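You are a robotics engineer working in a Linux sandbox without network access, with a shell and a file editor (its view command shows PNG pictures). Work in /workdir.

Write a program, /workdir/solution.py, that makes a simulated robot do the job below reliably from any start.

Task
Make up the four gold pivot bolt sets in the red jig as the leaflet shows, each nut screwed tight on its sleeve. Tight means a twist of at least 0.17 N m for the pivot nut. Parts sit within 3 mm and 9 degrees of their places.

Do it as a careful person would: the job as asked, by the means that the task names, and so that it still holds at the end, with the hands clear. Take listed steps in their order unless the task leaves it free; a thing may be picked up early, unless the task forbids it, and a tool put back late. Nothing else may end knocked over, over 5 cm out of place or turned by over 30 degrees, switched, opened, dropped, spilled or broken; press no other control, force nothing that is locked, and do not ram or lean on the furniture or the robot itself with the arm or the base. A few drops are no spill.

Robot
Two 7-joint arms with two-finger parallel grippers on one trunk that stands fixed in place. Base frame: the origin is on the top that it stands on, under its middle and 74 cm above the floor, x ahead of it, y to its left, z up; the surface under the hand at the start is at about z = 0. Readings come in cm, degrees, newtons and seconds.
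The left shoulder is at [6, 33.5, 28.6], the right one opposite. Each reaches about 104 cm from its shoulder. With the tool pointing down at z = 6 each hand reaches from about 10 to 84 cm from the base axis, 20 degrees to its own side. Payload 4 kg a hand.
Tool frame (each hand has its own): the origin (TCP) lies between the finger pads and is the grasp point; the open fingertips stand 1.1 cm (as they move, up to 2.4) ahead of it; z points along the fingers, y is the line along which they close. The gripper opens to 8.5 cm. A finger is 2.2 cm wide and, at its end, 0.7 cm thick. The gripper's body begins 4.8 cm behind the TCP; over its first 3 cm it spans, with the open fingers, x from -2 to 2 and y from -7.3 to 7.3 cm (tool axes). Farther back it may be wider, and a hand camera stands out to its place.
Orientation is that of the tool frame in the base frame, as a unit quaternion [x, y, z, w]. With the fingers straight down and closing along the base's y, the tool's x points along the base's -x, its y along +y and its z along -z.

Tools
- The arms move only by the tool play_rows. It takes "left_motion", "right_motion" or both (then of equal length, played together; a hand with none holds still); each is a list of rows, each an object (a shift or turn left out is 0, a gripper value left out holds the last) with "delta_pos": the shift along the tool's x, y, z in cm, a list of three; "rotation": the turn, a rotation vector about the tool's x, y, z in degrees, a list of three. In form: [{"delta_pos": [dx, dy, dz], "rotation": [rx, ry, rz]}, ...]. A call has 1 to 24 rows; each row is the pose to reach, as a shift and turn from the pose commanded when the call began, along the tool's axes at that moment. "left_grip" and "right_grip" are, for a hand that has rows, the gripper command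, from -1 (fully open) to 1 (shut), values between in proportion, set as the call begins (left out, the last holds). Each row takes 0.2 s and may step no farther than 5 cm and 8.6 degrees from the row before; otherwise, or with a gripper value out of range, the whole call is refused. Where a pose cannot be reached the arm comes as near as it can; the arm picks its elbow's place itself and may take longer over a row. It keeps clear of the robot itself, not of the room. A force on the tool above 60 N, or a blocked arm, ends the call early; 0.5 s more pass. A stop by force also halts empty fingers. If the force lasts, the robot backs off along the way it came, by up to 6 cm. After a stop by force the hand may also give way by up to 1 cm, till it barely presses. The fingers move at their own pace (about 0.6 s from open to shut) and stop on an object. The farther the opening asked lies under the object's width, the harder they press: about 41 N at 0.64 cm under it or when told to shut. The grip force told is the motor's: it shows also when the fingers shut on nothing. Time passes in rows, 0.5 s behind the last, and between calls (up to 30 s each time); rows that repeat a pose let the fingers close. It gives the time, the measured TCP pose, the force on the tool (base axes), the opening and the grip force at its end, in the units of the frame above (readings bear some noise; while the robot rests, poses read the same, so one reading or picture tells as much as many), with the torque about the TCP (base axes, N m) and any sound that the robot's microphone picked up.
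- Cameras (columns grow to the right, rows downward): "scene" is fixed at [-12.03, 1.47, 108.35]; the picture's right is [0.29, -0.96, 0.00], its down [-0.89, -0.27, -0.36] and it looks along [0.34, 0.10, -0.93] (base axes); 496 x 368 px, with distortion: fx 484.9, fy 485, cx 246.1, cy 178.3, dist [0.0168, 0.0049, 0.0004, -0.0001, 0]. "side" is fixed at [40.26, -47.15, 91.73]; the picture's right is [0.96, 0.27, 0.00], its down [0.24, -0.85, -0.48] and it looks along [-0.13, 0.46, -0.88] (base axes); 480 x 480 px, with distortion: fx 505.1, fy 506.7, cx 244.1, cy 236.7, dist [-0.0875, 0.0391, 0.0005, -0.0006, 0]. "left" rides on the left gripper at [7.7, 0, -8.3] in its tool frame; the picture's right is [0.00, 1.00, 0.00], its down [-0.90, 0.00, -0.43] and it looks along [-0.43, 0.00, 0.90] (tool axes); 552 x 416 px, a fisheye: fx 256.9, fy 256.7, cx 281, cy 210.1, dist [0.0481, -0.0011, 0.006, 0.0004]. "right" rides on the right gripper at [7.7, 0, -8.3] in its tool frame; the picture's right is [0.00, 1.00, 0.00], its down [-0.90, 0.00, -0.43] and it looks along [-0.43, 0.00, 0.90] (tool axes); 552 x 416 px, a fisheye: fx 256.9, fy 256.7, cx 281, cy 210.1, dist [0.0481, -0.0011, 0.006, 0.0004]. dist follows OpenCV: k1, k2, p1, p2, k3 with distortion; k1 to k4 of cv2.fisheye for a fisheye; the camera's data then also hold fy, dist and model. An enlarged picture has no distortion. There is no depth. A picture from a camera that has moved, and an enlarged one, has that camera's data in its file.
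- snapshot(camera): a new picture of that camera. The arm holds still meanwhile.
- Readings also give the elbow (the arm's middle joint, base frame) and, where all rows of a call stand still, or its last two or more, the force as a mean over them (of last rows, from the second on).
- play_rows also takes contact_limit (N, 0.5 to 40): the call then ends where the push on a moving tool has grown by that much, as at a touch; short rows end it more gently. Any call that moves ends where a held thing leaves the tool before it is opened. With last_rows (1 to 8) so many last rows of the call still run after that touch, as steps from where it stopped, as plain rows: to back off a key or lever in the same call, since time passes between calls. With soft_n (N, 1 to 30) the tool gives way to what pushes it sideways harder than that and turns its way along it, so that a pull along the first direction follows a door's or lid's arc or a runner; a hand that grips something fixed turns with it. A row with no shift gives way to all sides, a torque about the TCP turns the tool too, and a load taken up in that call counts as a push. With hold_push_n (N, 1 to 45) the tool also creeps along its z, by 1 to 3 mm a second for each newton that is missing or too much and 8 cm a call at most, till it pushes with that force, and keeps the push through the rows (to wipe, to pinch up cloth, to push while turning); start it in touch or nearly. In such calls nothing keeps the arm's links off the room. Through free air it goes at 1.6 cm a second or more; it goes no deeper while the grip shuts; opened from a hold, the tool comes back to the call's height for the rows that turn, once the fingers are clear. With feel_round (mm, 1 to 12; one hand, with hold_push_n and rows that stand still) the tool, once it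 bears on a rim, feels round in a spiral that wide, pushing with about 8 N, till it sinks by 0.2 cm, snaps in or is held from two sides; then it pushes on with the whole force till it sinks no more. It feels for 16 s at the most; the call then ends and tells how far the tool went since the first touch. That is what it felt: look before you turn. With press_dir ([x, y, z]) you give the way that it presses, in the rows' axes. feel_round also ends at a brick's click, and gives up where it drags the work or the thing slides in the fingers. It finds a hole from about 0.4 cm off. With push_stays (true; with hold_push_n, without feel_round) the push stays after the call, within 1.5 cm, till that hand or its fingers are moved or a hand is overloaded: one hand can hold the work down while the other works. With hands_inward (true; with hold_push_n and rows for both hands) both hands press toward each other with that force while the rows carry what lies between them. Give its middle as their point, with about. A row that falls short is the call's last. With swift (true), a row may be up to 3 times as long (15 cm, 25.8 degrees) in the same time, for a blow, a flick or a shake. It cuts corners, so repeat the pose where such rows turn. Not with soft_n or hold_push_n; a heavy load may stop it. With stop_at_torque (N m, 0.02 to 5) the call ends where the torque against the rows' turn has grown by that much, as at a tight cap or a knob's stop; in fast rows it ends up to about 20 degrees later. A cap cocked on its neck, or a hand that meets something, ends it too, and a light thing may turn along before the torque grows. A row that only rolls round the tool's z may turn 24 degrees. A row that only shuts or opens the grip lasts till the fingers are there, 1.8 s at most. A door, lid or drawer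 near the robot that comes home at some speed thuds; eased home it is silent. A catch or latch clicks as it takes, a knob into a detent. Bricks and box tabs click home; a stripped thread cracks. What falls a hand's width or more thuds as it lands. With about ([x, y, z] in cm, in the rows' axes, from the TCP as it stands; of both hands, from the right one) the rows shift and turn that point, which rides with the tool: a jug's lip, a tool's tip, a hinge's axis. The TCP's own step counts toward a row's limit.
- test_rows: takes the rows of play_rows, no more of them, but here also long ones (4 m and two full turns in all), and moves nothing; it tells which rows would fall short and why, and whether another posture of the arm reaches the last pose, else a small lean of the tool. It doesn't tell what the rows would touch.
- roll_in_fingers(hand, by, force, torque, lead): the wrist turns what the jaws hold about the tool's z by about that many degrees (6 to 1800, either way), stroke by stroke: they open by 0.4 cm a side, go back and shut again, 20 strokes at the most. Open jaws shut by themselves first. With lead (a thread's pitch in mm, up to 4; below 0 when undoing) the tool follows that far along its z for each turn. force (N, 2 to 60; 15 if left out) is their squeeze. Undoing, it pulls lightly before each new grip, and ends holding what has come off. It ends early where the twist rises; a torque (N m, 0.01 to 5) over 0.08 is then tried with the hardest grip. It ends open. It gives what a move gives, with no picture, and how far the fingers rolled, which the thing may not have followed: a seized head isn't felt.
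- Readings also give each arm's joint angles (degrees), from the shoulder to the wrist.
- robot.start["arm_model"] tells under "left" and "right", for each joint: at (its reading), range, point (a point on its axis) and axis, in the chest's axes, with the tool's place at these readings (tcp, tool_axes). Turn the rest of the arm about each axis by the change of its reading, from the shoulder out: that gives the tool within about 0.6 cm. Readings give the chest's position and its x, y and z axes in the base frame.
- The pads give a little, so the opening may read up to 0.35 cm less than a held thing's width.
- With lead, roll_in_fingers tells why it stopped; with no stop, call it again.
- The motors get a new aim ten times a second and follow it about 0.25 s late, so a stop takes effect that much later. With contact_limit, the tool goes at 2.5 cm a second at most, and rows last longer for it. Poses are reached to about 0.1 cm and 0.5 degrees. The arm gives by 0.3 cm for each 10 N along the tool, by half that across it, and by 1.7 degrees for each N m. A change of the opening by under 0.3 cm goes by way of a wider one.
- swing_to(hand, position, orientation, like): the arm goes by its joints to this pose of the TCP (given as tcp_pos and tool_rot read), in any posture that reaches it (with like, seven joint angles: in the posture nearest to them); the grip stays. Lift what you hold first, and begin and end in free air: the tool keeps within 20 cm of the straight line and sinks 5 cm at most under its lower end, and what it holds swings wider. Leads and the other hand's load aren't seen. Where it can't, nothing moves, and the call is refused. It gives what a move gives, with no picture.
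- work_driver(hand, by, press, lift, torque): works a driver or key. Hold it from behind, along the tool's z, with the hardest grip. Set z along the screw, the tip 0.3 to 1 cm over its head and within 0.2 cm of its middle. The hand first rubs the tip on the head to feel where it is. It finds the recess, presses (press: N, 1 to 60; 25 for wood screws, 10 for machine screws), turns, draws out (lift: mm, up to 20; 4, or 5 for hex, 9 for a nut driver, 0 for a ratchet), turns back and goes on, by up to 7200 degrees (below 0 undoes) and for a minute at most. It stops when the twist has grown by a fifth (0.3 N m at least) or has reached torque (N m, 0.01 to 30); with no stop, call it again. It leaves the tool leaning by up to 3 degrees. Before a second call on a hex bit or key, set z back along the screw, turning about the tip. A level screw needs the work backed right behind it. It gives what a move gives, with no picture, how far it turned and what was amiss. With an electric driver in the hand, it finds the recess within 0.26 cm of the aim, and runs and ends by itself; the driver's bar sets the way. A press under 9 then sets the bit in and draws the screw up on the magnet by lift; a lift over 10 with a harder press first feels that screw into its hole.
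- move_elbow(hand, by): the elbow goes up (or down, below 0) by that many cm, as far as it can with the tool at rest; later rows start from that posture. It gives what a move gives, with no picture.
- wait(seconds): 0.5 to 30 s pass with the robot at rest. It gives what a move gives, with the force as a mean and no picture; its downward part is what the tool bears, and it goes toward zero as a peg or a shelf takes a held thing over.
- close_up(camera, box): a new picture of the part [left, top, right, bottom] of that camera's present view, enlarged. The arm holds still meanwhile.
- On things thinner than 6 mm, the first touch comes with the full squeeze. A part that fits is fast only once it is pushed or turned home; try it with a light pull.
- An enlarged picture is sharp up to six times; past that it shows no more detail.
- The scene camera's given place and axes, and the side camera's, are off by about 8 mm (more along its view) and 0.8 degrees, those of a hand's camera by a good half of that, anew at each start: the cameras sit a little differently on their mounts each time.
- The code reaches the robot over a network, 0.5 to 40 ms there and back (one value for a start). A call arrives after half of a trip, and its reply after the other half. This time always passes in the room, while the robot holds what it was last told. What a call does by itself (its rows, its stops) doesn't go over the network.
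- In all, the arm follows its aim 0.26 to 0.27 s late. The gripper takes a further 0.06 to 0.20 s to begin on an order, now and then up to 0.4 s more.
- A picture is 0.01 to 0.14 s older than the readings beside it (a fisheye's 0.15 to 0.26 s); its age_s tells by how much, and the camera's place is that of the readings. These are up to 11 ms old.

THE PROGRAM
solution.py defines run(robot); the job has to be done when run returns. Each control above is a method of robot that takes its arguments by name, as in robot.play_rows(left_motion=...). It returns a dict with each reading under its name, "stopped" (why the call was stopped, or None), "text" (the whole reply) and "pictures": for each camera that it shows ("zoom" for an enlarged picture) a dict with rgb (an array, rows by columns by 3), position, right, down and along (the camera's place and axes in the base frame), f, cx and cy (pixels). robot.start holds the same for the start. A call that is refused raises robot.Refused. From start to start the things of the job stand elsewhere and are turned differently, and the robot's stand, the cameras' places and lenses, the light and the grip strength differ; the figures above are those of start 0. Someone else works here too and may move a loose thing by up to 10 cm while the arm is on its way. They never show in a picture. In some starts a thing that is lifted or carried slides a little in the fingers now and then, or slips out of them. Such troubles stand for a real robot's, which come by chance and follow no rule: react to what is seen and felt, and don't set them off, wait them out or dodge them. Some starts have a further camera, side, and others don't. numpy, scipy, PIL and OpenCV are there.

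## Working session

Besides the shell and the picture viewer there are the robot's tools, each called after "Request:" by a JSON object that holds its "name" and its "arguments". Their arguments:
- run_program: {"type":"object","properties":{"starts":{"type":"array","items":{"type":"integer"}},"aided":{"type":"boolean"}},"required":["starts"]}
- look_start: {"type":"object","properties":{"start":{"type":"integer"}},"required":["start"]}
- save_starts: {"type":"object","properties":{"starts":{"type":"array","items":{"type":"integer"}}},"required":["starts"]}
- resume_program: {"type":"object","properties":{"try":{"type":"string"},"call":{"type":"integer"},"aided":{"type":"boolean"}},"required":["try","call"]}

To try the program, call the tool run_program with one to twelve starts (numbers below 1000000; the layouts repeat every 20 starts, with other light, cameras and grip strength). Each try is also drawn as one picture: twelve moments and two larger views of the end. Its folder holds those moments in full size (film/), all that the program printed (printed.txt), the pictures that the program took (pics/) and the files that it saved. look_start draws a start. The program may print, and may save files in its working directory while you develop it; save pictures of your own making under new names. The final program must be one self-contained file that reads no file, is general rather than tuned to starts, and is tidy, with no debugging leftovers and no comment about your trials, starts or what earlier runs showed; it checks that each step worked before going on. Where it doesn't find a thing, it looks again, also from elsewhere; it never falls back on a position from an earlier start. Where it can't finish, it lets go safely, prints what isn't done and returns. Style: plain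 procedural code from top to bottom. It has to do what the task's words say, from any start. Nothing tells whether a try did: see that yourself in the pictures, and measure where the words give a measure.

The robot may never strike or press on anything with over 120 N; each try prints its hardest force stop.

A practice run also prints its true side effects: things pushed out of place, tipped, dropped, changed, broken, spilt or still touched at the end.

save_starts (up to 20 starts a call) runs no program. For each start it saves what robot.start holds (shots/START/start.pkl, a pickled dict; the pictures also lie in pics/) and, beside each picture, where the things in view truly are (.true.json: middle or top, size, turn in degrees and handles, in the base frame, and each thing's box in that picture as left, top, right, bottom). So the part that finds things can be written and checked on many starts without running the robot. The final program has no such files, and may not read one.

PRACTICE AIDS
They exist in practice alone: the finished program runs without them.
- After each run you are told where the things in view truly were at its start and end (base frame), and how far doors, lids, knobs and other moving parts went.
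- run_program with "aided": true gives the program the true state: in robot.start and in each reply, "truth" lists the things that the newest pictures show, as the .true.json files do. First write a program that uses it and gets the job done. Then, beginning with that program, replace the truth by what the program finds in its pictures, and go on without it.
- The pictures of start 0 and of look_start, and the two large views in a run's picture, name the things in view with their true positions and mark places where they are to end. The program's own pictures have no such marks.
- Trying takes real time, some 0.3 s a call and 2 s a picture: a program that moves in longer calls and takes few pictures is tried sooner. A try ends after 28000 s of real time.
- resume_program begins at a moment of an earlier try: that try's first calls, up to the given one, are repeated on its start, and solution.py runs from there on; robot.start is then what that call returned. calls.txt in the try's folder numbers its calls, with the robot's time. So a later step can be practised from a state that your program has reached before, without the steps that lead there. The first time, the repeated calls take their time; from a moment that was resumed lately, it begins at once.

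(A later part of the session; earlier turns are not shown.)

```bash
cd /workdir && cat dev/src/60_plan.py dev/src/65_travel.py
```

```text
# ---------------------------------------------------------------- planning

def hand_balls(width):
    """A hand at some opening, as balls (x, y, z, radius) in its tool frame."""
    half, tip = width / 2, np.interp(width, [3, 6, FULL_OPENING], [FINGERTIP, 1.95, 1.1])
    knuckle = np.interp(width, [0, FULL_OPENING], [2.2, 5.4])
    finger = np.array([(-0.55, half + 0.3, tip - 0.6, 0.6), (0.55, half + 0.3, tip - 0.6, 0.6),
                       (0, half + 0.5, tip - 1.8, 1.2), (0, half + 0.8, tip - 3.3, 1.4),
                       (0, half + 1.2, tip - 4.8, 1.8), (0, knuckle, tip - 6.5, 2.1),
                       (0, knuckle / 2 + 2.2, -7, 2.3), (0, 4.2, -9.3, 2.5)])
    camera = [(8.2, 0, -10, 2.5), (5.5, 0, -12, 1.8), (5, 2.5, -17, 2.6), (5, -2.5, -17, 2.6)]
    body = [(0, 0, -7.4, 2.6), (0, 0, -11.5, 4.2), (-4.6, 0, -11.2, 2.3), (0, 0, -WRIST_TO_TCP, 6)]
    return np.vstack([finger, finger * [1, -1, 1, 1], camera, body, [(0, 0, z, 4.9) for z in (-15, -19, -23, -27)]])


def part_balls(kind, held):
    """A held part as balls in the tool frame."""
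    height, radius = KINDS[kind].height, KINDS[kind].radius
    small = min(height / 2, 0.65)
    middles = np.vstack([ring(radius - small, z, 6) for z in np.linspace(small, height - small, int(height / 2) + 1)])
    return np.c_[apply(held, middles), np.full(len(middles), small)]


def obstacles(job, hand, but=()):
    """Everything that a hand has to keep off, but for some parts."""
    other = HANDS[hand == "left"]
    parked = [block(shift(*PARK[other][:3]) @ shift(0, 0, 20), (0, 0, 22), 9),
              block(shift(*SHOULDER[other][:2], 55), (0, 0, 22), 6)]
    parts = without(sum(job.stacks, job.loose), but)
    return (job.walls + job.leaflet + job.racks + robot_blocks() + parked + jig_blocks(job)
            + [piece for part in parts for piece in part_blocks(part)])


def clearances(poses, balls, blocks):
    """How far balls in the tool frame stay from each block and, last, from the table, at each of the tool's poses."""
    middles = np.array([apply(pose, balls[:, :3]) for pose in poses])
    table = (middles[..., 2] - balls[:, 3])[:, balls[:, 2] < -2].min(axis=1)
    return np.array([(distance(obstacle, middles) - balls[:, 3]).min(axis=1) for obstacle in blocks] + [table]).T


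def ranked(job, hand, stances, part, but=()):
    """Those stances that a hand can come straight down to for a part, each with a cost, the cheapest first."""
    columns = [np.linspace(stance, at_height(stance, stance[2] + CLEAR_HEIGHT), 5) for stance in stances]
    margins = np.array([min(joint_margin(posture(hand, end)) for end in column[::4]) for column in columns])
    if not np.any(margins > 0):
        return []
    columns, margins = np.array(columns)[margins > 0], margins[margins > 0]
    gaps = clearances(map(tool_pose, np.vstack(columns)), hand_balls(KINDS[part.kind].width + SPARE_OPENING),
                      obstacles(job, hand, [part, *but])).reshape(len(columns), 5, -1).min(axis=1)
    options = [(8 * np.exp(-gap / 0.8).sum() + 2 * np.exp(-margin / 10) + abs(stance[4]) / 12
                + abs(posture(hand, stance)[6] - present_posture(job, hand)[6]) / 250, stance)
               for stance, gap, margin in zip(columns[:, 0], gaps, margins) if gap.min() > 0.1]
    return sorted(options, key=lambda option: option[0])


def grasps(part, awkward=False):
    """The stances in which the fingers could take a part, closing across its axis; awkward ones are off its middle."""
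    kind = KINDS[part.kind]
    pinches, offsets = [kind.pinch], [(0, 0)]
    yaws = bearing(part.pose[:, 0]) + np.arange(0, 360, 60 if part.kind == "nut" and not awkward else 15)
    leans = (0, 12, -12, 24, -24, 36, -36)
    if awkward:
        offsets = list(product((0, -0.6, 0.6), (0, -0.55, 0.55, -1.5, 1.5)))
    if not is_upright(part):
        pinches = np.arange(2.6, kind.height - 1.5, 1.8) if awkward and kind.height > 5 else [kind.height / 2]
        yaws = bearing(part.pose[:, 2]) + np.array([0, 180])
        leans = (0, 15, -15, 32, -32, 45, -45, 58, -58)
    floor = np.clip(corners_of(part)[:, 2].min(), 0, RACK_TOP)
    stances = []
    for lean, yaw, pinch, offset in product(leans, yaws, pinches, offsets):
        lowest = FINGERTIP * np.cos(np.radians(lean)) + FINGER_HALF_WIDTH * np.sin(np.radians(abs(lean))) + 0.2
        x, y, z = apply(tool_pose([*apply(part.pose, [0, 0, pinch]), yaw, lean]), [*offset, -PINCH_DEPTH])
        stances.append(np.array([x, y, max(z, floor + lowest), yaw, lean]))
    return stances


def off_centre(part, stance):
    """How far the closing fingers would push a part aside."""
    return abs(apply(np.linalg.inv(tool_pose(stance)), middle_of(part))[1])


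def drawback(job, part, stance):
    """The cost of a grasp that pushes or turns the part, or that is like one that has failed."""
    cost = 12 * off_centre(part, stance) ** 2
    if part.kind == "nut" and is_upright(part):
        cost += abs(wrap(stance[3] - bearing(part.pose[:, 0]), 60)) / 3
    for failed in job.failed_grasps:
        apart = apply(tool_pose(stance), [0, 0, PINCH_DEPTH]) - apply(tool_pose(failed), [0, 0, PINCH_DEPTH])
        cost += FAILURE_COST * (np.linalg.norm(apart) < 0.4 and abs(wrap(stance[3] - failed[3], 180)) < 20)
    return cost


def in_fingers(tool, part):
    """A part's pose in the frame of a tool that takes it. Where its ends are alike, the farther one is its foot."""
    held = np.linalg.inv(tool) @ part.pose
    if held[2, 2] > 0 and "bolt" not in part.kind:
        held = held @ shift(0, 0, KINDS[part.kind].height) @ spin(180, 0, 0)
    return shift(0, -held[1, 3]) @ held


def standing_lean(held):
    """The tool's lean at which a held part is upright."""
    return np.degrees(np.arctan2(-held[0, 2], -held[2, 2]))


def standing(kind, held, place, yaw):
    """The stance near a yaw that stands a held part on a place; a bolt's corners go along that place's x."""
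    lean = standing_lean(held)
    if "bolt" in kind:
        yaw -= wrap(bearing((tool_pose([0, 0, 0, yaw, lean]) @ held)[:, 0]) - bearing(place[:, 0]), 60)
    return np.r_[place[:3, 3] - (tool_pose([0, 0, 0, yaw, lean]) @ held)[:3, 3], yaw, lean]


def can_stand(kind, held):
    """Whether a grip lets the hand stand a part on the table."""
    stance = standing(kind, held, np.eye(4), 0)
    gap = clearances([tool_pose(stance)], hand_balls(KINDS[kind].width + SPARE_OPENING), []).min()
    return abs(stance[4]) < MOST_LEAN and gap > 0.1


def seat(job, hand, index):
    """Where the next part of a set belongs, as this hand reckons it."""
    below = sum(HEAD_HEIGHT if "bolt" in part.kind else KINDS[part.kind].height for part in job.stacks[index])
    return job.jig_for[hand] @ pocket(index) @ shift(0, 0, below)


def tip_height(index):
    return PLATE_TOP + KINDS[STEPS[0][index]].height


def release_place(job, hand, kind, index):
    """How far down the fingers bring a part: a nut to the bolt's tip, a washer as far as the hand can go."""
    place = seat(job, hand, index)
    if kind == "nut":
        place[2, 3] = tip_height(index)
    if kind == "washer":
        place[2, 3] = max(COLLAR_TOP + 0.9, tip_height(index) - 6)
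    return place


def stroke_start(hand, place):
    """The yaw from which a stroke about a place has the wrist's rest position in its middle."""
    return bearing(place[:3, 3] - SHOULDER[hand]) + 180 + STROKE / 2


def fittings(job, hand, part, held, index):
    """The ways to put a held part into its set, the best first."""
    place = release_place(job, hand, part.kind, index)
    yaws = np.arange(0, 360, 60 if "bolt" in part.kind else 15) if abs(standing_lean(held)) < 40 else []
    if part.kind == "nut":
        yaws = [stroke_start(hand, place)] if abs(standing_lean(held)) < 1.5 and abs(held[0, 3]) < 0.3 else []
    return ranked(job, hand, [standing(part.kind, held, place, yaw) for yaw in yaws], part, job.stacks[index])


def pick_options(job, parts, index, awkward=False):
    """The ways to take one of these parts for a set, the best first; best are those that need no second grip."""
    options = []
    for hand, part in product(HANDS, parts):
        ways = ranked(job, hand, grasps(part, awkward), part)
        ways = sorted(((cost + drawback(job, part, stance), stance) for cost, stance in ways), key=lambda way: way[0])
        leans = []
        for cost, stance in ways:
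            leans.append(stance[4])
            if leans.count(stance[4]) <= 2:
                held = in_fingers(tool_pose(stance), part)
                onward = is_upright(part) and fittings(job, hand, part, held, index)
                cost += onward[0][0] if onward else 20 if can_stand(part.kind, held) else 50
                cost += 0.8 * (hand != job.working)
                options.append(SimpleNamespace(cost=cost, hand=hand, part=part, stance=stance))
    if not awkward and all(option.cost > FAILURE_COST for option in options):
        return pick_options(job, parts, index, awkward=True)
    return sorted(options, key=lambda option: option.cost)


def free_spots(job, hand):
    """Places on the bare table that both hands reach, the roomiest first."""
    spots = grid(np.arange(16, 47, 2.0), np.arange(-24, 25, 2.0), 0).reshape(-1, 3)
    room = np.min([distance(obstacle, spots) for obstacle in obstacles(job, hand)], axis=0)
    spans = np.array([np.linalg.norm(spots[:, :2] - SHOULDER[either][:2], axis=1) for either in HANDS])
    merit = np.minimum(room, 8) - 0.1 * np.abs(spans - 44).max(axis=0)
    return [spots[k] for k in np.argsort(-merit)[:60] if room[k] > 3]


def can_be_stood_up(job, part):
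    stances = [stance for stance in grasps(part) if can_stand(part.kind, in_fingers(tool_pose(stance), part))]
    return any(ranked(job, hand, stances, part) for hand in HANDS)


def placings(job, hand, part, spot, anyhow):
    """The ways to stand a held part on a spot or, if the grip rules that out, to lay it ready for a better grip."""
    lean, stances = standing_lean(part.pose), []
    if not can_stand(part.kind, part.pose):
        lean -= 90 * np.sign(lean)
    for yaw in range(0, 360, 15):
        put = new_part(part.kind, tool_pose([0, 0, 0, yaw, lean]) @ part.pose)
        place = spot - [*middle_of(put)[:2], corners_of(put)[:, 2].min()]
        put.pose[:3, 3] += place
        if anyhow or is_upright(put) or can_be_stood_up(job, put):
            stances.append(np.r_[place, yaw, lean])
    return ranked(job, hand, stances, part)


def route(job, hand, end, balls):
    """The postures through which an arm can swing to a stance above the parts; None if no way is clear."""
    start, goal = present_posture(job, hand), posture(hand, end)
    blocks = obstacles(job, hand, sum(job.stacks, job.loose)) + [block(np.eye(4), (300, 300, tip_height(0)))]
    gaps = clearances([tool_in(hand, start), tool_in(hand, goal)], balls, blocks)
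    if joint_margin(goal) < 0 or gaps[1].min() < 0.1:
        return None
    needed = np.minimum(gaps.min(axis=0) / 2, np.minimum(gaps.min(axis=0) - 0.2, 3))
    ways = [[start, goal]]
    for z in max(end[2], job.aim[hand][2, 3]) + np.array([2, 10, 20]):
        for reach in (30, 38, 46):
            drawn_in = posture(hand, [SHOULDER[hand][0] + reach, SHOULDER[hand][1], z, 180, 0])
            first, last = (np.r_[angles[0], drawn_in[1:6], angles[6]] for angles in (start, goal))
            if joint_margin(drawn_in) > 0:
                ways += [[start, *vias, goal] for vias in ([first], [last], [(first + last) / 2], [first, last])]
    for way in sorted(ways, key=lambda way: (np.abs(np.diff(way, axis=0)).max(axis=1) + 15).sum()):
        legs = list(zip(way, way[1:]))
        passed = [tool_in(hand, angles) for leg in legs for angles in np.linspace(*leg, 20)]
        if np.all(clearances(passed, balls, blocks) > needed):
            return [stop for one, other in legs for stop in np.linspace(one, other, int(abs(other - one)[0] / 75) + 2)[1:]]
    return None


# ---------------------------------------------------------------- getting about

def carried_balls(job, hand):
    """A hand with what it holds; an empty hand may open and shut on its way."""
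    if job.held is None:
        return np.vstack([hand_balls(0), hand_balls(FULL_OPENING)])
    return np.vstack([hand_balls(opening(job, hand)), part_balls(job.held.kind, job.held.pose)])


def above(job, hand, stance):
    """The same stance, raised so that the hand with what it holds passes over every part."""
    balls = carried_balls(job, hand)
    lowest = (balls[:, :3] @ tool_pose(stance)[2, :3] - balls[:, 3]).min()
    return at_height(stance, max(stance[2], CLEAR_HEIGHT - lowest))


def rise(job, hand):
    """Go straight up till the hand is clear of the parts."""
    stance = present_stance(job, hand)
    if above(job, hand, stance)[2] > stance[2] + 0.4 and move(job, hand, above(job, hand, stance), settle=1):
        raise Setback(f"the {hand} hand was stopped on its way up")


def travel(job, hand, end):
    """Bring a hand to a stance above the parts by a clear way, and open it if empty. Returns whether it got there."""
    if job.working not in (None, hand):
        park(job, job.working)
    rise(job, hand)
    way = route(job, hand, end, carried_balls(job, hand))
    if way is None:
        log("  no way", hand, np.round(end, 1), round(joint_margin(posture(hand, end))))  # DEV
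        return False
    job.working = hand
    try:
        for angles in way:
            swing(job, hand, angles)
    except job.robot.Refused:
        return False
    set_grip(job, hand, FULL_OPENING if job.held is None else 0)
    return True


def can_reach(job, hand, stance):
    """Ask the robot whether its arm can go straight on to a stance."""
    rows = rows_for(job, hand, line(present_stance(job, hand), stance, 3))
    return f"{hand} hand would fall short" not in job.robot.test_rows(**rows)


def park(job, hand):
    """Take a hand up and out of the other one's way."""
    if not travel(job, hand, PARK[hand]):
        move(job, hand, at_height(present_stance(job, hand), PARK[hand][2]))
        swing(job, hand, posture(hand, PARK[hand]))
    job.working = None


def look_from(job, lookouts, height):
    """Wide views from lookouts given as x, y and yaw. Each is taken by the hand on its side, farther out if need be."""
    views = []
    for hand in sorted(HANDS, key=lambda hand: hand != job.working):
        for x, y, yaw in [lookout for lookout in lookouts if (lookout[1] > 0) == (hand == "left")]:
            stances = [(x + farther, y, height, yaw, 0) for farther in range(14)]
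            stances = [stance for stance in stances if joint_margin(posture(hand, stance)) > 0]
            if stances and travel(job, hand, stances[0]):
                views.append(snapshot(job, hand))
                views[-1].masks = colours(views[-1])
    return views


def calibrate(job, hand, views):
    """Look at the jig from several sides, to learn where it is for this hand and how the camera sits."""
    azimuth = bearing(job.jig[:3, 3] - SHOULDER[hand])
    views = [view for view in views if view.hand == hand]
    for lift in (0, 3):
        for x, y, z, turn in ((0, 6, 14, -125), (-2, 0, 24, -60), (0, -6, 14, -40), (0, 6, 14, 40),
                              (-2, 0, 24, 60), (0, -6, 14, 125)):
            stances = [[*apply(job.jig, [x + farther, y, z + lift]), azimuth + turn + 180, 0] for farther in (0, 4, 8)]
            if any(travel(job, hand, stance) for stance in stances):
                views.append(close_up(job, hand, [apply(job.jig, [0, y / 2, PLATE_TOP])], 11))
        if fit_jig(job, hand, views):
            job.jig_for[hand] = job.jig
            return
    raise Setback(f"the {hand} camera does not show the jig's pockets clearly")


def get_bearings(job):
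    """Find the jig, calibrate both cameras on it and map what stands round it."""
    for hand in HANDS:
        stance = present_stance(job, hand)
        move(job, hand, at_height(stance, max(stance[2], 36)))
        swing(job, hand, posture(hand, PARK[hand]))
    lookouts = [(30, -55, 180), (42, -30, 180), (22, -6, 180), (30, -12, -90), (36, -35, -90),
                (36, 35, 90), (42, 30, 180), (22, 6, 180), (30, 12, 90)]
    views = []
    for height in (34, 42):
        views += look_from(job, lookouts, height)
        job.jig = find_jig(views)
        if job.jig is not None:
            break
    else:
        raise Setback("the red jig is not to be seen")
    for hand in sorted(HANDS, key=lambda hand: hand != job.working):
        calibrate(job, hand, views)
    for view in views:
        view.pose = view.told @ nudge(job.mount[view.hand])
    find_room(job, views)


def look_closely(job, points):
    """Enlarged views of some points from two sides."""
    options = []
    for hand, yaw, lean in product(HANDS, range(0, 360, 30), (0, 20, -20, 35, -35)):
        stance = np.r_[apply(tool_pose([*points.mean(axis=0), yaw, lean]), [0, 0, -15 - abs(lean) / 10]), yaw, lean]
        angles = posture(hand, stance)
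        if joint_margin(angles) > 2:
            way = np.abs(angles - present_posture(job, hand)).max()
            options.append((abs(lean) / 12 + way / 200 + 2 * (hand != job.working), hand, stance))
    views = []
    for cost, hand, stance in sorted(options, key=lambda option: option[0]):
        eye = (tool_pose(stance) @ CAMERA_IN_TOOL)[:3, 3]
        if len(views) < 2 and all(np.linalg.norm(eye - view.pose[:3, 3]) > 12 for view in views):
            if travel(job, hand, above(job, hand, stance)):
                views.append(close_up(job, hand, points, 3.2))
    return views


def examine(job, wide_views, rivals):
    """Settle by a close look which of some candidates for one place is there, maybe askew. Returns it or None."""
    views = look_closely(job, np.vstack([ends_of(part) for part in rivals]))
    fits = [fit_part(views, [part], (0.6, 0.6, 0, 0, 0, 8 * (not is_upright(part)), 30 * has_flats(part.kind)))
            for part in rivals]
    if max(fit.score for fit in fits) < SURE_FIT:
        for part in rivals:
            tilts = np.arange(-3, 4) * min(57 / KINDS[part.kind].height, 16)
            guesses = [new_part(part.kind, about(middle_of(part), spin(*part.pose[:3, :2] @ tilt)) @ part.pose)
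                       for tilt in product(tilts, tilts)]
            fits.append(fit_part(views, guesses, (1.4, 1.4, 1.4, 10, 10, 10, 30 * has_flats(part.kind))))
            fits[-1].score -= 0.06
    fits = [(agreement(job, wide_views, fit), fit) for fit in fits
            if fit.score > GOOD_FIT and corners_of(fit)[:, 2].min() > -0.4 and not is_in_a_set(job, fit)]
    borne_out, best = max(fits, key=lambda entry: entry[0] / 3 + entry[1].score, default=(0, None))
    log("  examined", [(p.kind, middle_of(p).round(1), round(p.score, 2)) for p in rivals], "->", best and (best.kind, middle_of(best).round(1), best.pose[:3, 2].round(2), round(best.score, 2), round(borne_out, 2)))  # DEV
    return best if borne_out > 0.1 else None


def survey(job):
    """Look over the whole table for the parts that are still wanted, each time from somewhat different lookouts."""
    x, y = ((31, 0), (38, -6), (25, 3))[job.surveys % 3]
    job.surveys += 1
    lookouts = [(x + ahead, side * aside, 180) for ahead, aside in ((11, 30 + y), (-9, 8)) for side in (1, -1)]
    lookouts += [(x, at, 90 * np.sign(at)) for at in sorted(job.jig[1, 3] + y + np.arange(-48, 49, 12), key=abs)]
    views = look_from(job, lookouts, 27)
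    wanted = [step[index] for index, stack in enumerate(job.stacks) for step in STEPS[len(stack):]]
    waiting = candidates(job, views, sorted(set(wanted)))
    job.loose, in_vain = [], []
    while waiting:
        part = waiting[0]
        rivals = [other for other in waiting if other.score > part.score - 0.2 and overlap(other, part)][:4]
        contested = any(other.score > part.score - 0.08 for other in rivals[1:])
        if contested or part.score < 0.55 or not rests_as_laid_out(part) or times_missed(job, part):
            part = examine(job, views, rivals)
        if part is None or any(overlap(part, other) for other in job.loose):
            job.misses += rivals
            in_vain.append(rivals[0].kind)
        else:
            job.loose.append(part)
            wanted.remove(part.kind)
            rivals += [other for other in waiting if overlap(other, part)]
        waiting = [other for other in without(waiting, rivals)
                   if other.kind in wanted and in_vain.count(other.kind) < 4]
    _surveyed(job, wanted)  # DEV
```

```bash
cd /workdir && cat dev/src/70_steps.py; cat dev/wrap.py; cat dev/e6.py; cat dev/ev dev/lg
```

```text
# ---------------------------------------------------------------- handling the parts

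def locate(job, hand, part):
    """Look closely at a loose part below the hand and correct its pose."""
    view = close_up(job, hand, ends_of(part), 4)
    alike = [kind for kind in KINDS if kind == part.kind or "bolt" in kind and "bolt" in part.kind]
    turns = [0] if is_upright(part) else range(-15, 16, 5)
    guesses = [new_part(kind, about(middle_of(part), spin(0, 0, turn)) @ part.pose) for kind in alike for turn in turns]
    seen = fit_part([view], guesses, (1.2, 1.2, 0, 0, 0, max(turns), 30 * has_flats(part.kind)))
    if seen.score < GOOD_FIT or seen.kind != part.kind:
        job.misses.append(part)
        job.loose = without(job.loose, [part])
        raise Setback(f"the {part.kind} is not where it was seen")
    part.pose = seen.pose


def go_above(job, options):
    """Bring a hand over the first grasp that it can get to."""
    for option in options[:25]:
        hand, stance = option.hand, option.stance
        if travel(job, hand, above(job, hand, stance + [0, 0, 6, 0, 0])) and can_reach(job, hand, stance):
            log("  option", hand, option.part.kind, stance.round(1), round(option.cost, 1))  # DEV
            return option
        job.failed_grasps.append(stance)
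    raise Setback("no hand can get at the part")


def is_gripping(job, hand, kind):
    return KINDS[kind].width - 0.35 < opening(job, hand) < widest(kind) + 0.2


def close_on(job, hand, part, stance):
    """Come down over a part and shut the fingers on it. Returns its pose in the tool's frame.

    A part that is far off centre is first swept in by one finger. For a flat one the fingers feel for the ground.
    """
    aside, top = off_centre(part, stance), corners_of(part)[:, 2].max()
    set_grip(job, hand, max(KINDS[part.kind].width + SPARE_OPENING, widest(part.kind) + 2 * aside + 0.4))
    near = max(stance[2] + 1, top + FINGERTIP + 1.5 + 2 * aside)
    if near < present_stance(job, hand)[2]:
        move(job, hand, at_height(stance, near), step=1.5)
    move(job, hand, stance, step=0.5 if rests_as_laid_out(part) else 0.25, settle=1, contact_limit=6)
    if aside > 1:
        set_grip(job, hand, widest(part.kind) + 0.4)
        move(job, hand, stance, step=0.2, settle=1, contact_limit=6)
    if present_stance(job, hand)[2] > stance[2] + 0.4:
        raise Setback(f"the fingers met something on their way down to the {part.kind}")
    if top < stance[2] - FINGERTIP + 0.3:
        move(job, hand, stance - [0, 0, 0.7, 0, 0], step=0.05, contact_limit=3)
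        move(job, hand, present_stance(job, hand) + [0, 0, 0.1, 0, 0])
    set_grip(job, hand, 0)
    if not is_gripping(job, hand, part.kind):
        raise Setback(f"the fingers did not close on the {part.kind}")
    return in_fingers(measured(job, hand), part)


def pick(job, kind, index):
    """Take the handiest loose part of a kind. Returns the hand that holds it."""
    parts = [part for part in job.loose if part.kind == kind]
    if not parts:
        raise Setback(f"no loose {kind} is in sight")
    option = go_above(job, pick_options(job, parts, index))
    part, looked = option.part, None
    for _ in range(4):
        if option.hand == looked:
            break
        looked = option.hand
        locate(job, looked, part)
        option = go_above(job, pick_options(job, [part], index))
    try:
        job.held = new_part(kind, close_on(job, option.hand, part, option.stance))
    except Setback:
        job.failed_grasps.append(option.stance)
        raise
    job.loose = without(job.loose, [part])
    if move(job, option.hand, option.stance + [0, 0, 2, 0, 0], step=0.7):
        raise Setback(f"the {kind} did not come up")
    return option.hand


def held_part(job, hand):
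    """The part in the fingers, in the base frame."""
    return new_part(job.held.kind, measured(job, hand) @ job.held.pose)


def check_hold(job, hand):
    """Look closely at the part in the fingers, which may have slid, and correct its pose. Returns if it was seen."""
    tool, part = measured(job, hand), held_part(job, hand)
    if not is_gripping(job, hand, part.kind):
        raise Setback(f"the {part.kind} has left the fingers")
    view = close_up(job, hand, [*ends_of(part), part.pose[:3, 3] - [0, 0, 2]], 2.7)
    covers, pinch = finger_corners(tool, opening(job, hand)), apply(tool, [0, 0, PINCH_DEPTH])
    slides, seen = np.arange(-0.3, min(KINDS[part.kind].height / 2 + 0.3, 3), 0.3), None
    for drops, tilts, aside, twist in (([0], [0], 0.2, 12), (slides, [0], 0.15, 12),
                                       (slides[1::2], range(-24, 25, 6), 0.6, 30)):
        guesses = [new_part(part.kind, about(pinch, spin(*tilt * tool[:3, 1])) @ shift(0, 0, -drop) @ part.pose)
                   for drop in drops for tilt in tilts]
        leeway = (aside, 0.05, aside, 0, max(tilts) / 6, 0, twist * ("bolt" in part.kind))
        fitted = fit_part([view], guesses, leeway, tool, covers)
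        seen = fitted if seen is None or fitted.score > seen.score + 0.08 else seen
        if seen.score > SURE_FIT:
            break
    if seen.score > GOOD_FIT:
        job.held.pose = in_fingers(tool, seen)
    return seen.score > GOOD_FIT


def let_go(job, hand):
    """Open the fingers a little and rise straight up."""
    set_grip(job, hand, opening(job, hand) + SPARE_OPENING * (job.readings[hand + "_grip_force"] > 5))
    job.held = None
    rise(job, hand)


def set_down(job, hand):
    """Put the held part on a free spot, where it can be taken afresh."""
    part = job.held
    rise(job, hand)
    check_hold(job, hand)
    for anyhow, spot in product((False, True), free_spots(job, hand)):
        for cost, stance in placings(job, hand, part, spot, anyhow)[:2]:
            if travel(job, hand, above(job, hand, stance)) and can_reach(job, hand, stance):
                log("  placing", stance.round(1), round(cost, 1))  # DEV
                move(job, hand, stance + [0, 0, 3, 0, 0], step=1.5)
                move(job, hand, stance - [0, 0, 1, 0, 0], step=0.2, contact_limit=4)
                put = held_part(job, hand)
                put.pose[2, 3] -= corners_of(put)[:, 2].min()
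                job.loose.append(put)
                let_go(job, hand)
                return
    raise Setback(f"there is no free spot for the {part.kind}")


def lower(job, hand, stance, place, mouth):
    """Bring the held part down past the height of a pocket's mouth or bolt's tip. Returns whether it went in."""
    kind, hang = job.held.kind, stance[2] - place[2, 3]
    rise(job, hand)
    move(job, hand, at_height(stance, present_stance(job, hand)[2]), step=1.5, settle=1)
    if present_stance(job, hand)[2] > mouth + hang + 4:
        move(job, hand, at_height(stance, mouth + hang + 3), step=1.5, settle=1)
    end = stance[2] - {"washer": 0, "nut": 0.7}.get(kind, 0.2)
    move(job, hand, at_height(stance, end), step=0.15 if kind == "nut" else 0.3, contact_limit=4)
    short = held_part(job, hand).pose[2, 3] - place[2, 3]
    log("  short by", round(short, 2))  # DEV
    if "bolt" in kind and 0.25 < short < 0.8 and is_gripping(job, hand, kind):
        follow(job, hand, [job.aim[hand]] * 3, press_dir=(-job.aim[hand][2, :3]).tolist(), hold_push_n=8, feel_round=3)
        move(job, hand, at_height(present_stance(job, hand), end), step=0.3, contact_limit=4)
        short = held_part(job, hand).pose[2, 3] - place[2, 3]
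        log("  now short by", round(short, 2))  # DEV
    most = 0.15 if kind == "nut" else 0.4 if "bolt" in kind else mouth - place[2, 3] - 1.5
    return -0.5 < short < most and is_gripping(job, hand, kind)


def bring_in(job, hand, index):
    """Put the held part into its pocket or over its bolt. Returns False if it has to be gripped afresh."""
    part = job.held
    place = release_place(job, hand, part.kind, index)
    for _ in range(2):
        if opening(job, hand) > KINDS[part.kind].width + 0.15:
            return False
        for cost, stance in fittings(job, hand, part, part.pose, index)[:6]:
            if travel(job, hand, above(job, hand, stance)) and can_reach(job, hand, stance):
                log("  fitting", stance.round(1), round(cost, 1))  # DEV
                break
        else:
            return False
        if not check_hold(job, hand) or not fittings(job, hand, part, part.pose, index):
            return False
        mouth = tip_height(index) if job.stacks[index] else COLLAR_TOP
        if lower(job, hand, standing(part.kind, part.pose, place, stance[3]), place, mouth):
            return True
    return False


def fetch(job, kind, index):
    """Bring a loose part to its set, changing the grip on the way if need be. Returns the hand that holds it."""
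    for _ in range(5):
        hand = pick(job, kind, index)
        if bring_in(job, hand, index):
            return hand
        set_down(job, hand)
    raise Setback(f"the {kind} does not go into place")


def tighten(job, hand):
    """Turn a seated nut on by single degrees until it holds the tightening torque."""
    for _ in range(30):
        follow(job, hand, [job.aim[hand] @ spin(0, 0, 1)] * 4)
        if job.readings[hand + "_wrist_torque"][2] > TIGHTENING_TORQUE:
            job.readings.update(job.robot.wait(seconds=0.5))
            if job.readings[hand + "_wrist_torque"][2] > TIGHTENING_TORQUE:
                return
    raise Setback("the nut does not take the torque")


def screw_down(job, hand, index, free_thread):
    """Run the gripped nut down its bolt, stroke by stroke and slowly after the free thread, and tighten it."""
    job.held = None
    axis = apply(np.linalg.inv(job.aim[hand]), [*seat(job, hand, index)[:2, 3], tip_height(index)])
    free_turn = 360 * max(free_thread, 0) / THREAD_PITCH
    for turned in np.arange(0, free_turn + 1080, STROKE):
        quick = np.clip(free_turn - turned, 0, STROKE)
        turns = np.r_[np.arange(0, quick, 22.5 if turned else 8), np.arange(quick, STROKE, 1.5), STROKE][1:]
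        onward = [job.aim[hand] @ about(axis, nudge([0, 0, turn * THREAD_PITCH / 360, 0, 0, turn])) for turn in turns]
        if follow(job, hand, onward, stop_at_torque=0.1):
            log("  turned", turned, free_turn)  # DEV
            tighten(job, hand)
            return
        set_grip(job, hand, HEX_FLATS + 1.2)
        back = [job.aim[hand] @ about(axis, spin(0, 0, -turn)) for turn in np.linspace(0, STROKE, 9)[1:]]
        follow(job, hand, back)
        set_grip(job, hand, 0)
        if not is_gripping(job, hand, "nut"):
            raise Setback("the nut is no longer between the fingers")
    raise Setback("the nut does not come to a stop")


def look_into_set(job, hand, kind, index):
    """The next part of a set as seen from above, whether or not it is right down; None if it is not there."""
    part = new_part(kind, seat(job, hand, index))
    (x, y, floor), roof = part.pose[:3, 3], ends_of(part)[1, 2]
    mouth = tip_height(index) if job.stacks[index] else COLLAR_TOP
    view = close_up(job, hand, [(x, y, floor), (x, y, max(roof, mouth))], 3)
    covers = finger_corners(measured(job, hand), opening(job, hand))
    if roof < mouth - 0.5:
        covers.append(np.vstack([ring(0.85, roof), ring(0.85, mouth)]) + [x, y, 0])
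    guesses = [new_part(kind, shift(0, 0, gap) @ part.pose) for gap in np.arange(0, mouth - floor + 0.1, 0.3)]
    for guess in guesses:
        guess.shape.bores = []
    for tried in (guesses[:1], guesses):
        seen = fit_part([view], tried, (0.05, 0.05, 0.01, 0, 0, 0, 30 * has_flats(kind)), covers=covers)
        if seen.score > (SURE_FIT if kind == "washer" else GOOD_FIT):  # A bolt's head looks much like a washer.
            return seen
    return None


def find_in_set(job, kind, index):
    """Look for the next part of a set from two sides. Returns the hand above it and the part, or None for that."""
    place = job.jig @ pocket(index)
    hand = min(HANDS, key=lambda hand: abs(np.linalg.norm(place[:2, 3] - SHOULDER[hand][:2]) - 45))
    for turn in (120, 30):
        stance = np.r_[place[:2, 3], tip_height(index) + 7, stroke_start(hand, place) - turn, 0]
        seen = travel(job, hand, stance) and look_into_set(job, hand, kind, index)
        if seen:
            return hand, seen
    return hand, None


def height_over_seat(job, hand, part, index):
    return part.pose[2, 3] - seat(job, hand, index)[2, 3]


def empty_hand(job):
    """Put down whatever is still held and take the hand up."""
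    hand = job.working
    if job.held is not None and is_gripping(job, hand, job.held.kind):
        set_down(job, hand)
    elif hand is not None:
        let_go(job, hand)


def try_adding(job, kind, index, after_setback):
    """Put the next part into a set. After a setback, first see what has become of it and of the loose parts."""
    hand = seen = None
    empty_hand(job)
    if after_setback:
        hand, seen = find_in_set(job, kind, index)
        if not seen:
            survey(job)
    if seen and kind == "nut":
        yaw = stroke_start(hand, seen.pose)
        yaw -= wrap(yaw - bearing(seen.pose[:, 0]), 60)
        height = seen.pose[2, 3] + KINDS[kind].pinch + PINCH_DEPTH
        stance = np.r_[seat(job, hand, index)[:2, 3], height, yaw, 0]
        move(job, hand, at_height(stance, present_stance(job, hand)[2]))
        close_on(job, hand, seen, stance)
        screw_down(job, hand, index, height_over_seat(job, hand, seen, index) - 0.3)
    elif seen and height_over_seat(job, hand, seen, index) < 0.4:
        return
    else:
        job.loose += [seen] if seen else []
        hand = fetch(job, kind, index)
        if kind == "nut":
            screw_down(job, hand, index, FREE_THREAD)
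    let_go(job, hand)
    seen = look_into_set(job, hand, kind, index)
    if not seen or height_over_seat(job, hand, seen, index) > 0.4:
        raise Setback(f"the {kind} is not to be seen in its place")


def add_part(job, kind, index):
    """Put the next part into a set, trying again after setbacks."""
    for attempt in range(ATTEMPTS):
        try:
            log("=====", kind, index)  # DEV
            try_adding(job, kind, index, attempt > 0)
            job.stacks[index].append(new_part(kind, seat(job, job.working, index)))
            job.failed_grasps = []
            return
        except (Setback, job.robot.Refused) as setback:
            print(f"Set {index + 1}: {setback}.")


def make_up_sets(job):
    """Work through the leaflet's steps. A set that lacks a part is left as it is."""
    get_bearings(job)
    survey(job)
    job.racks += [block(shift(*part.pose[:2, 3]), (0, 0, PEG_SHOULDER), 1.0)
                  for part in job.loose if part.kind == "washer" and rests_as_laid_out(part)]
    for done, step in enumerate(STEPS):
        for index, kind in enumerate(step):
            if len(job.stacks[index]) == done:
                add_part(job, kind, index)


def withdraw(job):
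    """Leave the hands empty and clear of the work."""
    try:
        empty_hand(job)
        if job.working is not None:
            park(job, job.working)
    except (Setback, job.robot.Refused) as setback:
        print(f"The hands could not be withdrawn: {setback}.")


def report(job):
    for index, stack in enumerate(job.stacks):
        lacking = [step[index] for step in STEPS[len(stack):]]
        print(f"Set {index + 1}", "is not done; it lacks: " + ", ".join(lacking) if lacking else "is made up and tight")


def run(robot):
    job = SimpleNamespace(robot=robot, readings=dict(robot.start), mount={hand: np.zeros(6) for hand in HANDS},
                          working=None, held=None, jig=None, jig_for={}, walls=[], leaflet=[], racks=[], tape=None,
                          loose=[], stacks=[[], [], [], []], misses=[], failed_grasps=[], surveys=0)
    job.aim = {hand: measured(job, hand) for hand in HANDS}
    job.lens = {hand: as_view(job, hand, robot.start["pictures"][hand]) for hand in HANDS}
    try:
        make_up_sets(job)
    except (Setback, robot.Refused) as setback:
        print(f"Giving up: {setback}.")
    withdraw(job)
    report(job)


# ======== development wrapper
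import pickle as _pk, time as _tm, traceback as _tb, sys as _sys
_LOG=open('log.txt','w'); _SH=[]; _N=[0,0]; _TR={}
def log(*a): print(*a,file=_LOG,flush=True)
_print=print
def print(*a,**k):
    if 'file' in k: return _print(*a,**k)
    _print('##',*a,file=_LOG,flush=True)
def _flush():
    if _SH:
        _pk.dump(_SH,open(f'shots{_N[1]}.pkl','wb')); _N[1]+=1; _SH.clear()
class _Proxy:
    def __init__(s,r): s._r=r; s.start=r.start; s.Refused=r.Refused; s.last=dict(r.start); s.npic=0
    def __getattr__(s,name):
        f=getattr(s._r,name)
        def call(**k):
            fr=_sys._getframe(1); st=[]
            while fr and fr.f_code.co_name!='run': st.append(fr.f_code.co_name); fr=fr.f_back
            st='/'.join([x for x in st if x not in('play','follow','move','close_up','snapshot','<listcomp>','<genexpr>')][:2][::-1])
            try: r=f(**k)
            except s.Refused as e: log('REFUSED',name,st,e); raise
            _N[0]+=1
            if name in('snapshot','close_up'):
                p=dict(list(r['pictures'].values())[0]); h=k['camera']
                p['png']=cv2.imencode('.png',np.asarray(p.pop('rgb')))[1]
                p.update(tag=st,hand=h,truth=r.get('truth'),call=_N[0],readings={a:b for a,b in s.last.items() if a.startswith(('left_','right_'))})
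                _TR['truth']=r.get('truth')
                _SH.append(p); log(_N[0],st,'pic',s.npic); s.npic+=1
                if len(_SH)>=30:_flush()
            elif name=='test_rows':
                log(_N[0],st,'test',{a:b for a,b in r.items() if a not in('text','pictures','truth','stopped')})
            else:
                s.last.update(r)
                h=_TR['h']=k.get('hand') or ('left' if 'left_motion' in k else 'right' if 'right_motion' in k else _TR['h'])
                o={a:(len(b) if 'motion' in a else round(b,2) if isinstance(b,float) else b) for a,b in k.items()}
                extra=[l[:110] for l in r['text'].split('\n') if not l.startswith(('left_','right_','chest','time')) and 'joints allow' not in l]
                T=shift(0,0); T[:3,:3]=Rotation.from_quat(r[h+'_tool_rot']).as_matrix()
                log(_N[0],st,h[0].upper(),'' if name=='play_rows' else name,' '.join(f"{a.replace(h+'_','')[:7]}={b}" for a,b in o.items()),'t',r.get('time'),r[h+'_tcp_pos'],'yl %.1f %.1f'%yaw_and_lean(T),'F',r[h+'_wrist_force'],'Tz',r[h+'_wrist_torque'][2],'w',r[h+'_gripper_width'],'g',r[h+'_grip_force'],'q',[round(a) for a in r[h+'_joint angles']],*extra)
            return r
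        return call
def _drawn(O,tag):
  for view,_,px,_ in O:
    im=np.ascontiguousarray(view.rgb.astype(np.uint8)[...,::-1])
    for u in px: cv2.circle(im,tuple((u*16).round().astype(int).tolist()),16,(0,255,0),-1,cv2.LINE_AA,4)
    _TR['n']=_TR.get('n',0)+1
    cv2.putText(im,f"{_N[0]} {tag}",(3,25),0,.9,(255,255,0),2); cv2.imwrite(f"fit_{_N[0]:04d}_{_TR['n']:03d}.jpg",im,[1,80])
def _versus_truth(kind,pose):
    T=[t for t in _TR.get('truth') or [] if t['name'].replace('pivot ','')==kind]
    if not T: return
    m=apply(pose,[0,0,KINDS[kind].height/2]); t=min(T,key=lambda t:np.linalg.norm(m-t['centre']))
    log('    truth err',(m-t['centre']).round(2),'yaw',round(wrap(bearing(pose[:,0])-t.get('yaw',0)-30,60),1) if 'bolt' in kind or kind=='nut' else '', {a:b for a,b in t.items() if a in('size','tilt')})
def _surveyed(job,wanted):
    log('SURVEY missing',wanted,[f"{p.kind} {middle_of(p).round(1)} {'' if is_upright(p) else 'LYING '}{p.score:.2f}" for p in job.loose])
np.set_printoptions(suppress=True,linewidth=200,legacy='1.25'); cv2.setNumThreads(1)
_run=run
def run(robot):
    t=_tm.time()
    try: _run(_Proxy(robot))
    except Exception: log(_tb.format_exc()); raise
    finally: _flush(); log('real',round(_tm.time()-t),'cpu',round(_tm.process_time()))


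# ======== practice only: let parts fall, to exercise the recovery
_rng=np.random.default_rng(); _travel=travel; _FALLS={}
def travel(job,hand,end):
    if job.held is not None and job.working==hand:
        k=job.held.kind.split()[-1]
        if _FALLS.get(k,0)<2 and _rng.random()<.45:
            rise(job,hand); way=route(job,hand,end,carried_balls(job,hand))
            if way and len(way)==1:
                _FALLS[k]=_FALLS.get(k,0)+1
                q=present_posture(job,hand); f=_rng.choice([0,_rng.random(),.7+.3*_rng.random(),1],p=[.2,.35,.3,.15])
                span=max(np.abs(way[0]-q).max(),1); step=min(3.5/span,.3); f0=max(f-2*step,0)
                if f==1: f0=1
                if f0>0: swing(job,hand,q+f0*(way[0]-q))
                poses=[tool_in(hand,q+min(f0+step*n*(f>0),1)*(way[0]-q)) if f>0 else job.aim[hand] for n in (1,2,3)]
                follow(job,hand,poses,**{hand+'_grip':1-2*(opening(job,hand)+1)/FULL_OPENING})
                job.readings.update(job.robot.wait(seconds=1))
                raise Setback(f'INJECTED {job.held.kind} {job.aim[hand][:3,3].round()} f={f:.2f}')
    return _travel(job,hand,end)
#!/bin/bash
# events of a run batch
for d in /workdir/runs/$1_*; do echo == $(basename $d); grep -n -E "^##|thud|left the tool|REFUSED|no way|fall short|placing|Traceback|Error|crack|blocked|^real" $d/log.txt | sed -E 's/(positio|like|orienta)=\[[^]]*\] ?//g; s/ yl .*q \[[^]]*\]//; s/; the commanded pose.*now[^)]*\)?//' | awk -F: '{k=$2 $3; if(k!=p) print; p=k}' | cut -c1-${2:-170}; done
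#!/bin/bash
# usage: lg RUN from to
sed -n "$2,$3p" /workdir/runs/$1/log.txt | grep -v " test {}$" | sed -E -e 's/; the commanded pose[^"]*//g' -e "s/(positio|like|orienta)=\[[^]]*\] ?//g" -e "s/hand=[a-z]* //" -e 's/, /,/g' -e 's/motion=/n/' -e 's/ t [0-9.]+ / /' -e 's/ g [0-9.]+ / /' -e "s/\{'size'[^}]*\}//" | cut -c1-${4:-230}
```

```bash
cd /workdir && ls runs | tail -14; for s in 54 59; do echo == $s; grep -n -E "^##|=====" runs/014_start$s/log.txt | cut -c1-150; done
```

```text
013_start52
013_start53
014_start54
014_start55
014_start57
014_start58
014_start59
014_start60
014_start61
014_start62
014_start63
014_start64
014_start65
014_start66
== 54
126:===== long bolt 0
148:## Set 1: INJECTED long bolt [34. -9. 20.] f=0.90.
149:===== long bolt 0
240:## Set 1: the left hand was stopped on its way.
241:===== long bolt 0
420:===== short bolt 1
457:===== short bolt 2
479:## Set 3: INJECTED short bolt [34.  4. 18.] f=0.92.
480:===== short bolt 2
695:## Set 3: the right hand was stopped on its way up.
696:===== short bolt 2
704:===== long bolt 3
802:===== washer 0
824:## Set 1: INJECTED washer [ 42. -26.  15.] f=0.25.
825:===== washer 0
948:## Set 1: INJECTED washer [ 35. -11.  15.] f=0.77.
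949:===== washer 0
1098:===== washer 1
1134:===== washer 2
1172:===== washer 3
1181:## Set 4: the washer is not where it was seen.
1182:===== washer 3
1280:## Set 4: the fingers did not close on the washer.
1281:===== washer 3
1405:## Set 4: the fingers did not close on the washer.
1406:===== washer 3
1520:## Set 4: the fingers did not close on the washer.
1521:===== washer 3
1609:## Set 4: the fingers did not close on the washer.
1610:===== washer 3
1704:## Set 4: the fingers did not close on the washer.
1705:===== washer 3
1817:===== black sleeve 0
1853:===== white sleeve 1
1892:===== white sleeve 2
1913:## Set 3: INJECTED white sleeve [ 26. -13.  16.] f=0.00.
1914:===== white sleeve 2
2016:## Set 3: no hand can get at the part.
2017:===== white sleeve 2
2089:## Set 3: no hand can get at the part.
2090:===== white sleeve 2
2163:## Set 3: no hand can get at the part.
2164:===== white sleeve 2
2237:## Set 3: no hand can get at the part.
2238:===== white sleeve 2
2310:## Set 3: no hand can get at the part.
2311:===== white sleeve 2
2384:## Set 3: no hand can get at the part.
2385:===== white sleeve 2
2458:## Set 3: no hand can get at the part.
2459:===== white sleeve 2
2531:## Set 3: no hand can get at the part.
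2532:===== black sleeve 3
2534:## Set 4: no loose black sleeve is in sight.
2535:===== black sleeve 3
2632:## Set 4: no loose black sleeve is in sight.
2633:===== black sleeve 3
== 59
163:===== long bolt 0
200:===== short bolt 1
222:## Set 2: INJECTED short bolt [29.  3. 18.] f=0.95.
223:===== short bolt 1
336:===== short bolt 2
397:## Set 3: INJECTED short bolt [29.  9. 18.] f=0.88.
398:===== short bolt 2
583:===== long bolt 3
621:===== washer 0
644:## Set 1: INJECTED washer [29. -4. 15.] f=0.92.
645:===== washer 0
744:## Set 1: INJECTED washer [ 33. -14.  15.] f=0.64.
745:===== washer 0
860:===== washer 1
896:===== washer 2
932:===== washer 3
949:## Set 4: the fingers did not close on the washer.
950:===== washer 3
1041:## Set 4: the fingers did not close on the washer.
1042:===== washer 3
1131:## Set 4: no hand can get at the part.
1132:===== washer 3
1222:## Set 4: the fingers did not close on the washer.
1223:===== washer 3
1316:## Set 4: the fingers did not close on the washer.
1317:===== washer 3
1414:## Set 4: the fingers did not close on the washer.
1415:===== washer 3
1504:## Set 4: the fingers did not close on the washer.
1505:===== washer 3
1592:## Set 4: the fingers did not close on the washer.
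1593:===== washer 3
1689:## Set 4: the fingers did not close on the washer.
1690:===== black sleeve 0
1730:===== white sleeve 1
1769:===== white sleeve 2
1805:===== nut 0
1826:## Set 1: INJECTED nut [40. -7. 15.] f=0.00.
1827:===== nut 0
2007:===== nut 1
2116:===== nut 2
2224:## Set 1 is made up and tight
2225:## Set 2 is made up and tight
2226:## Set 3 is made up and tight
2227:## Set 4 is not done; it lacks: washer, black sleeve, nut
```

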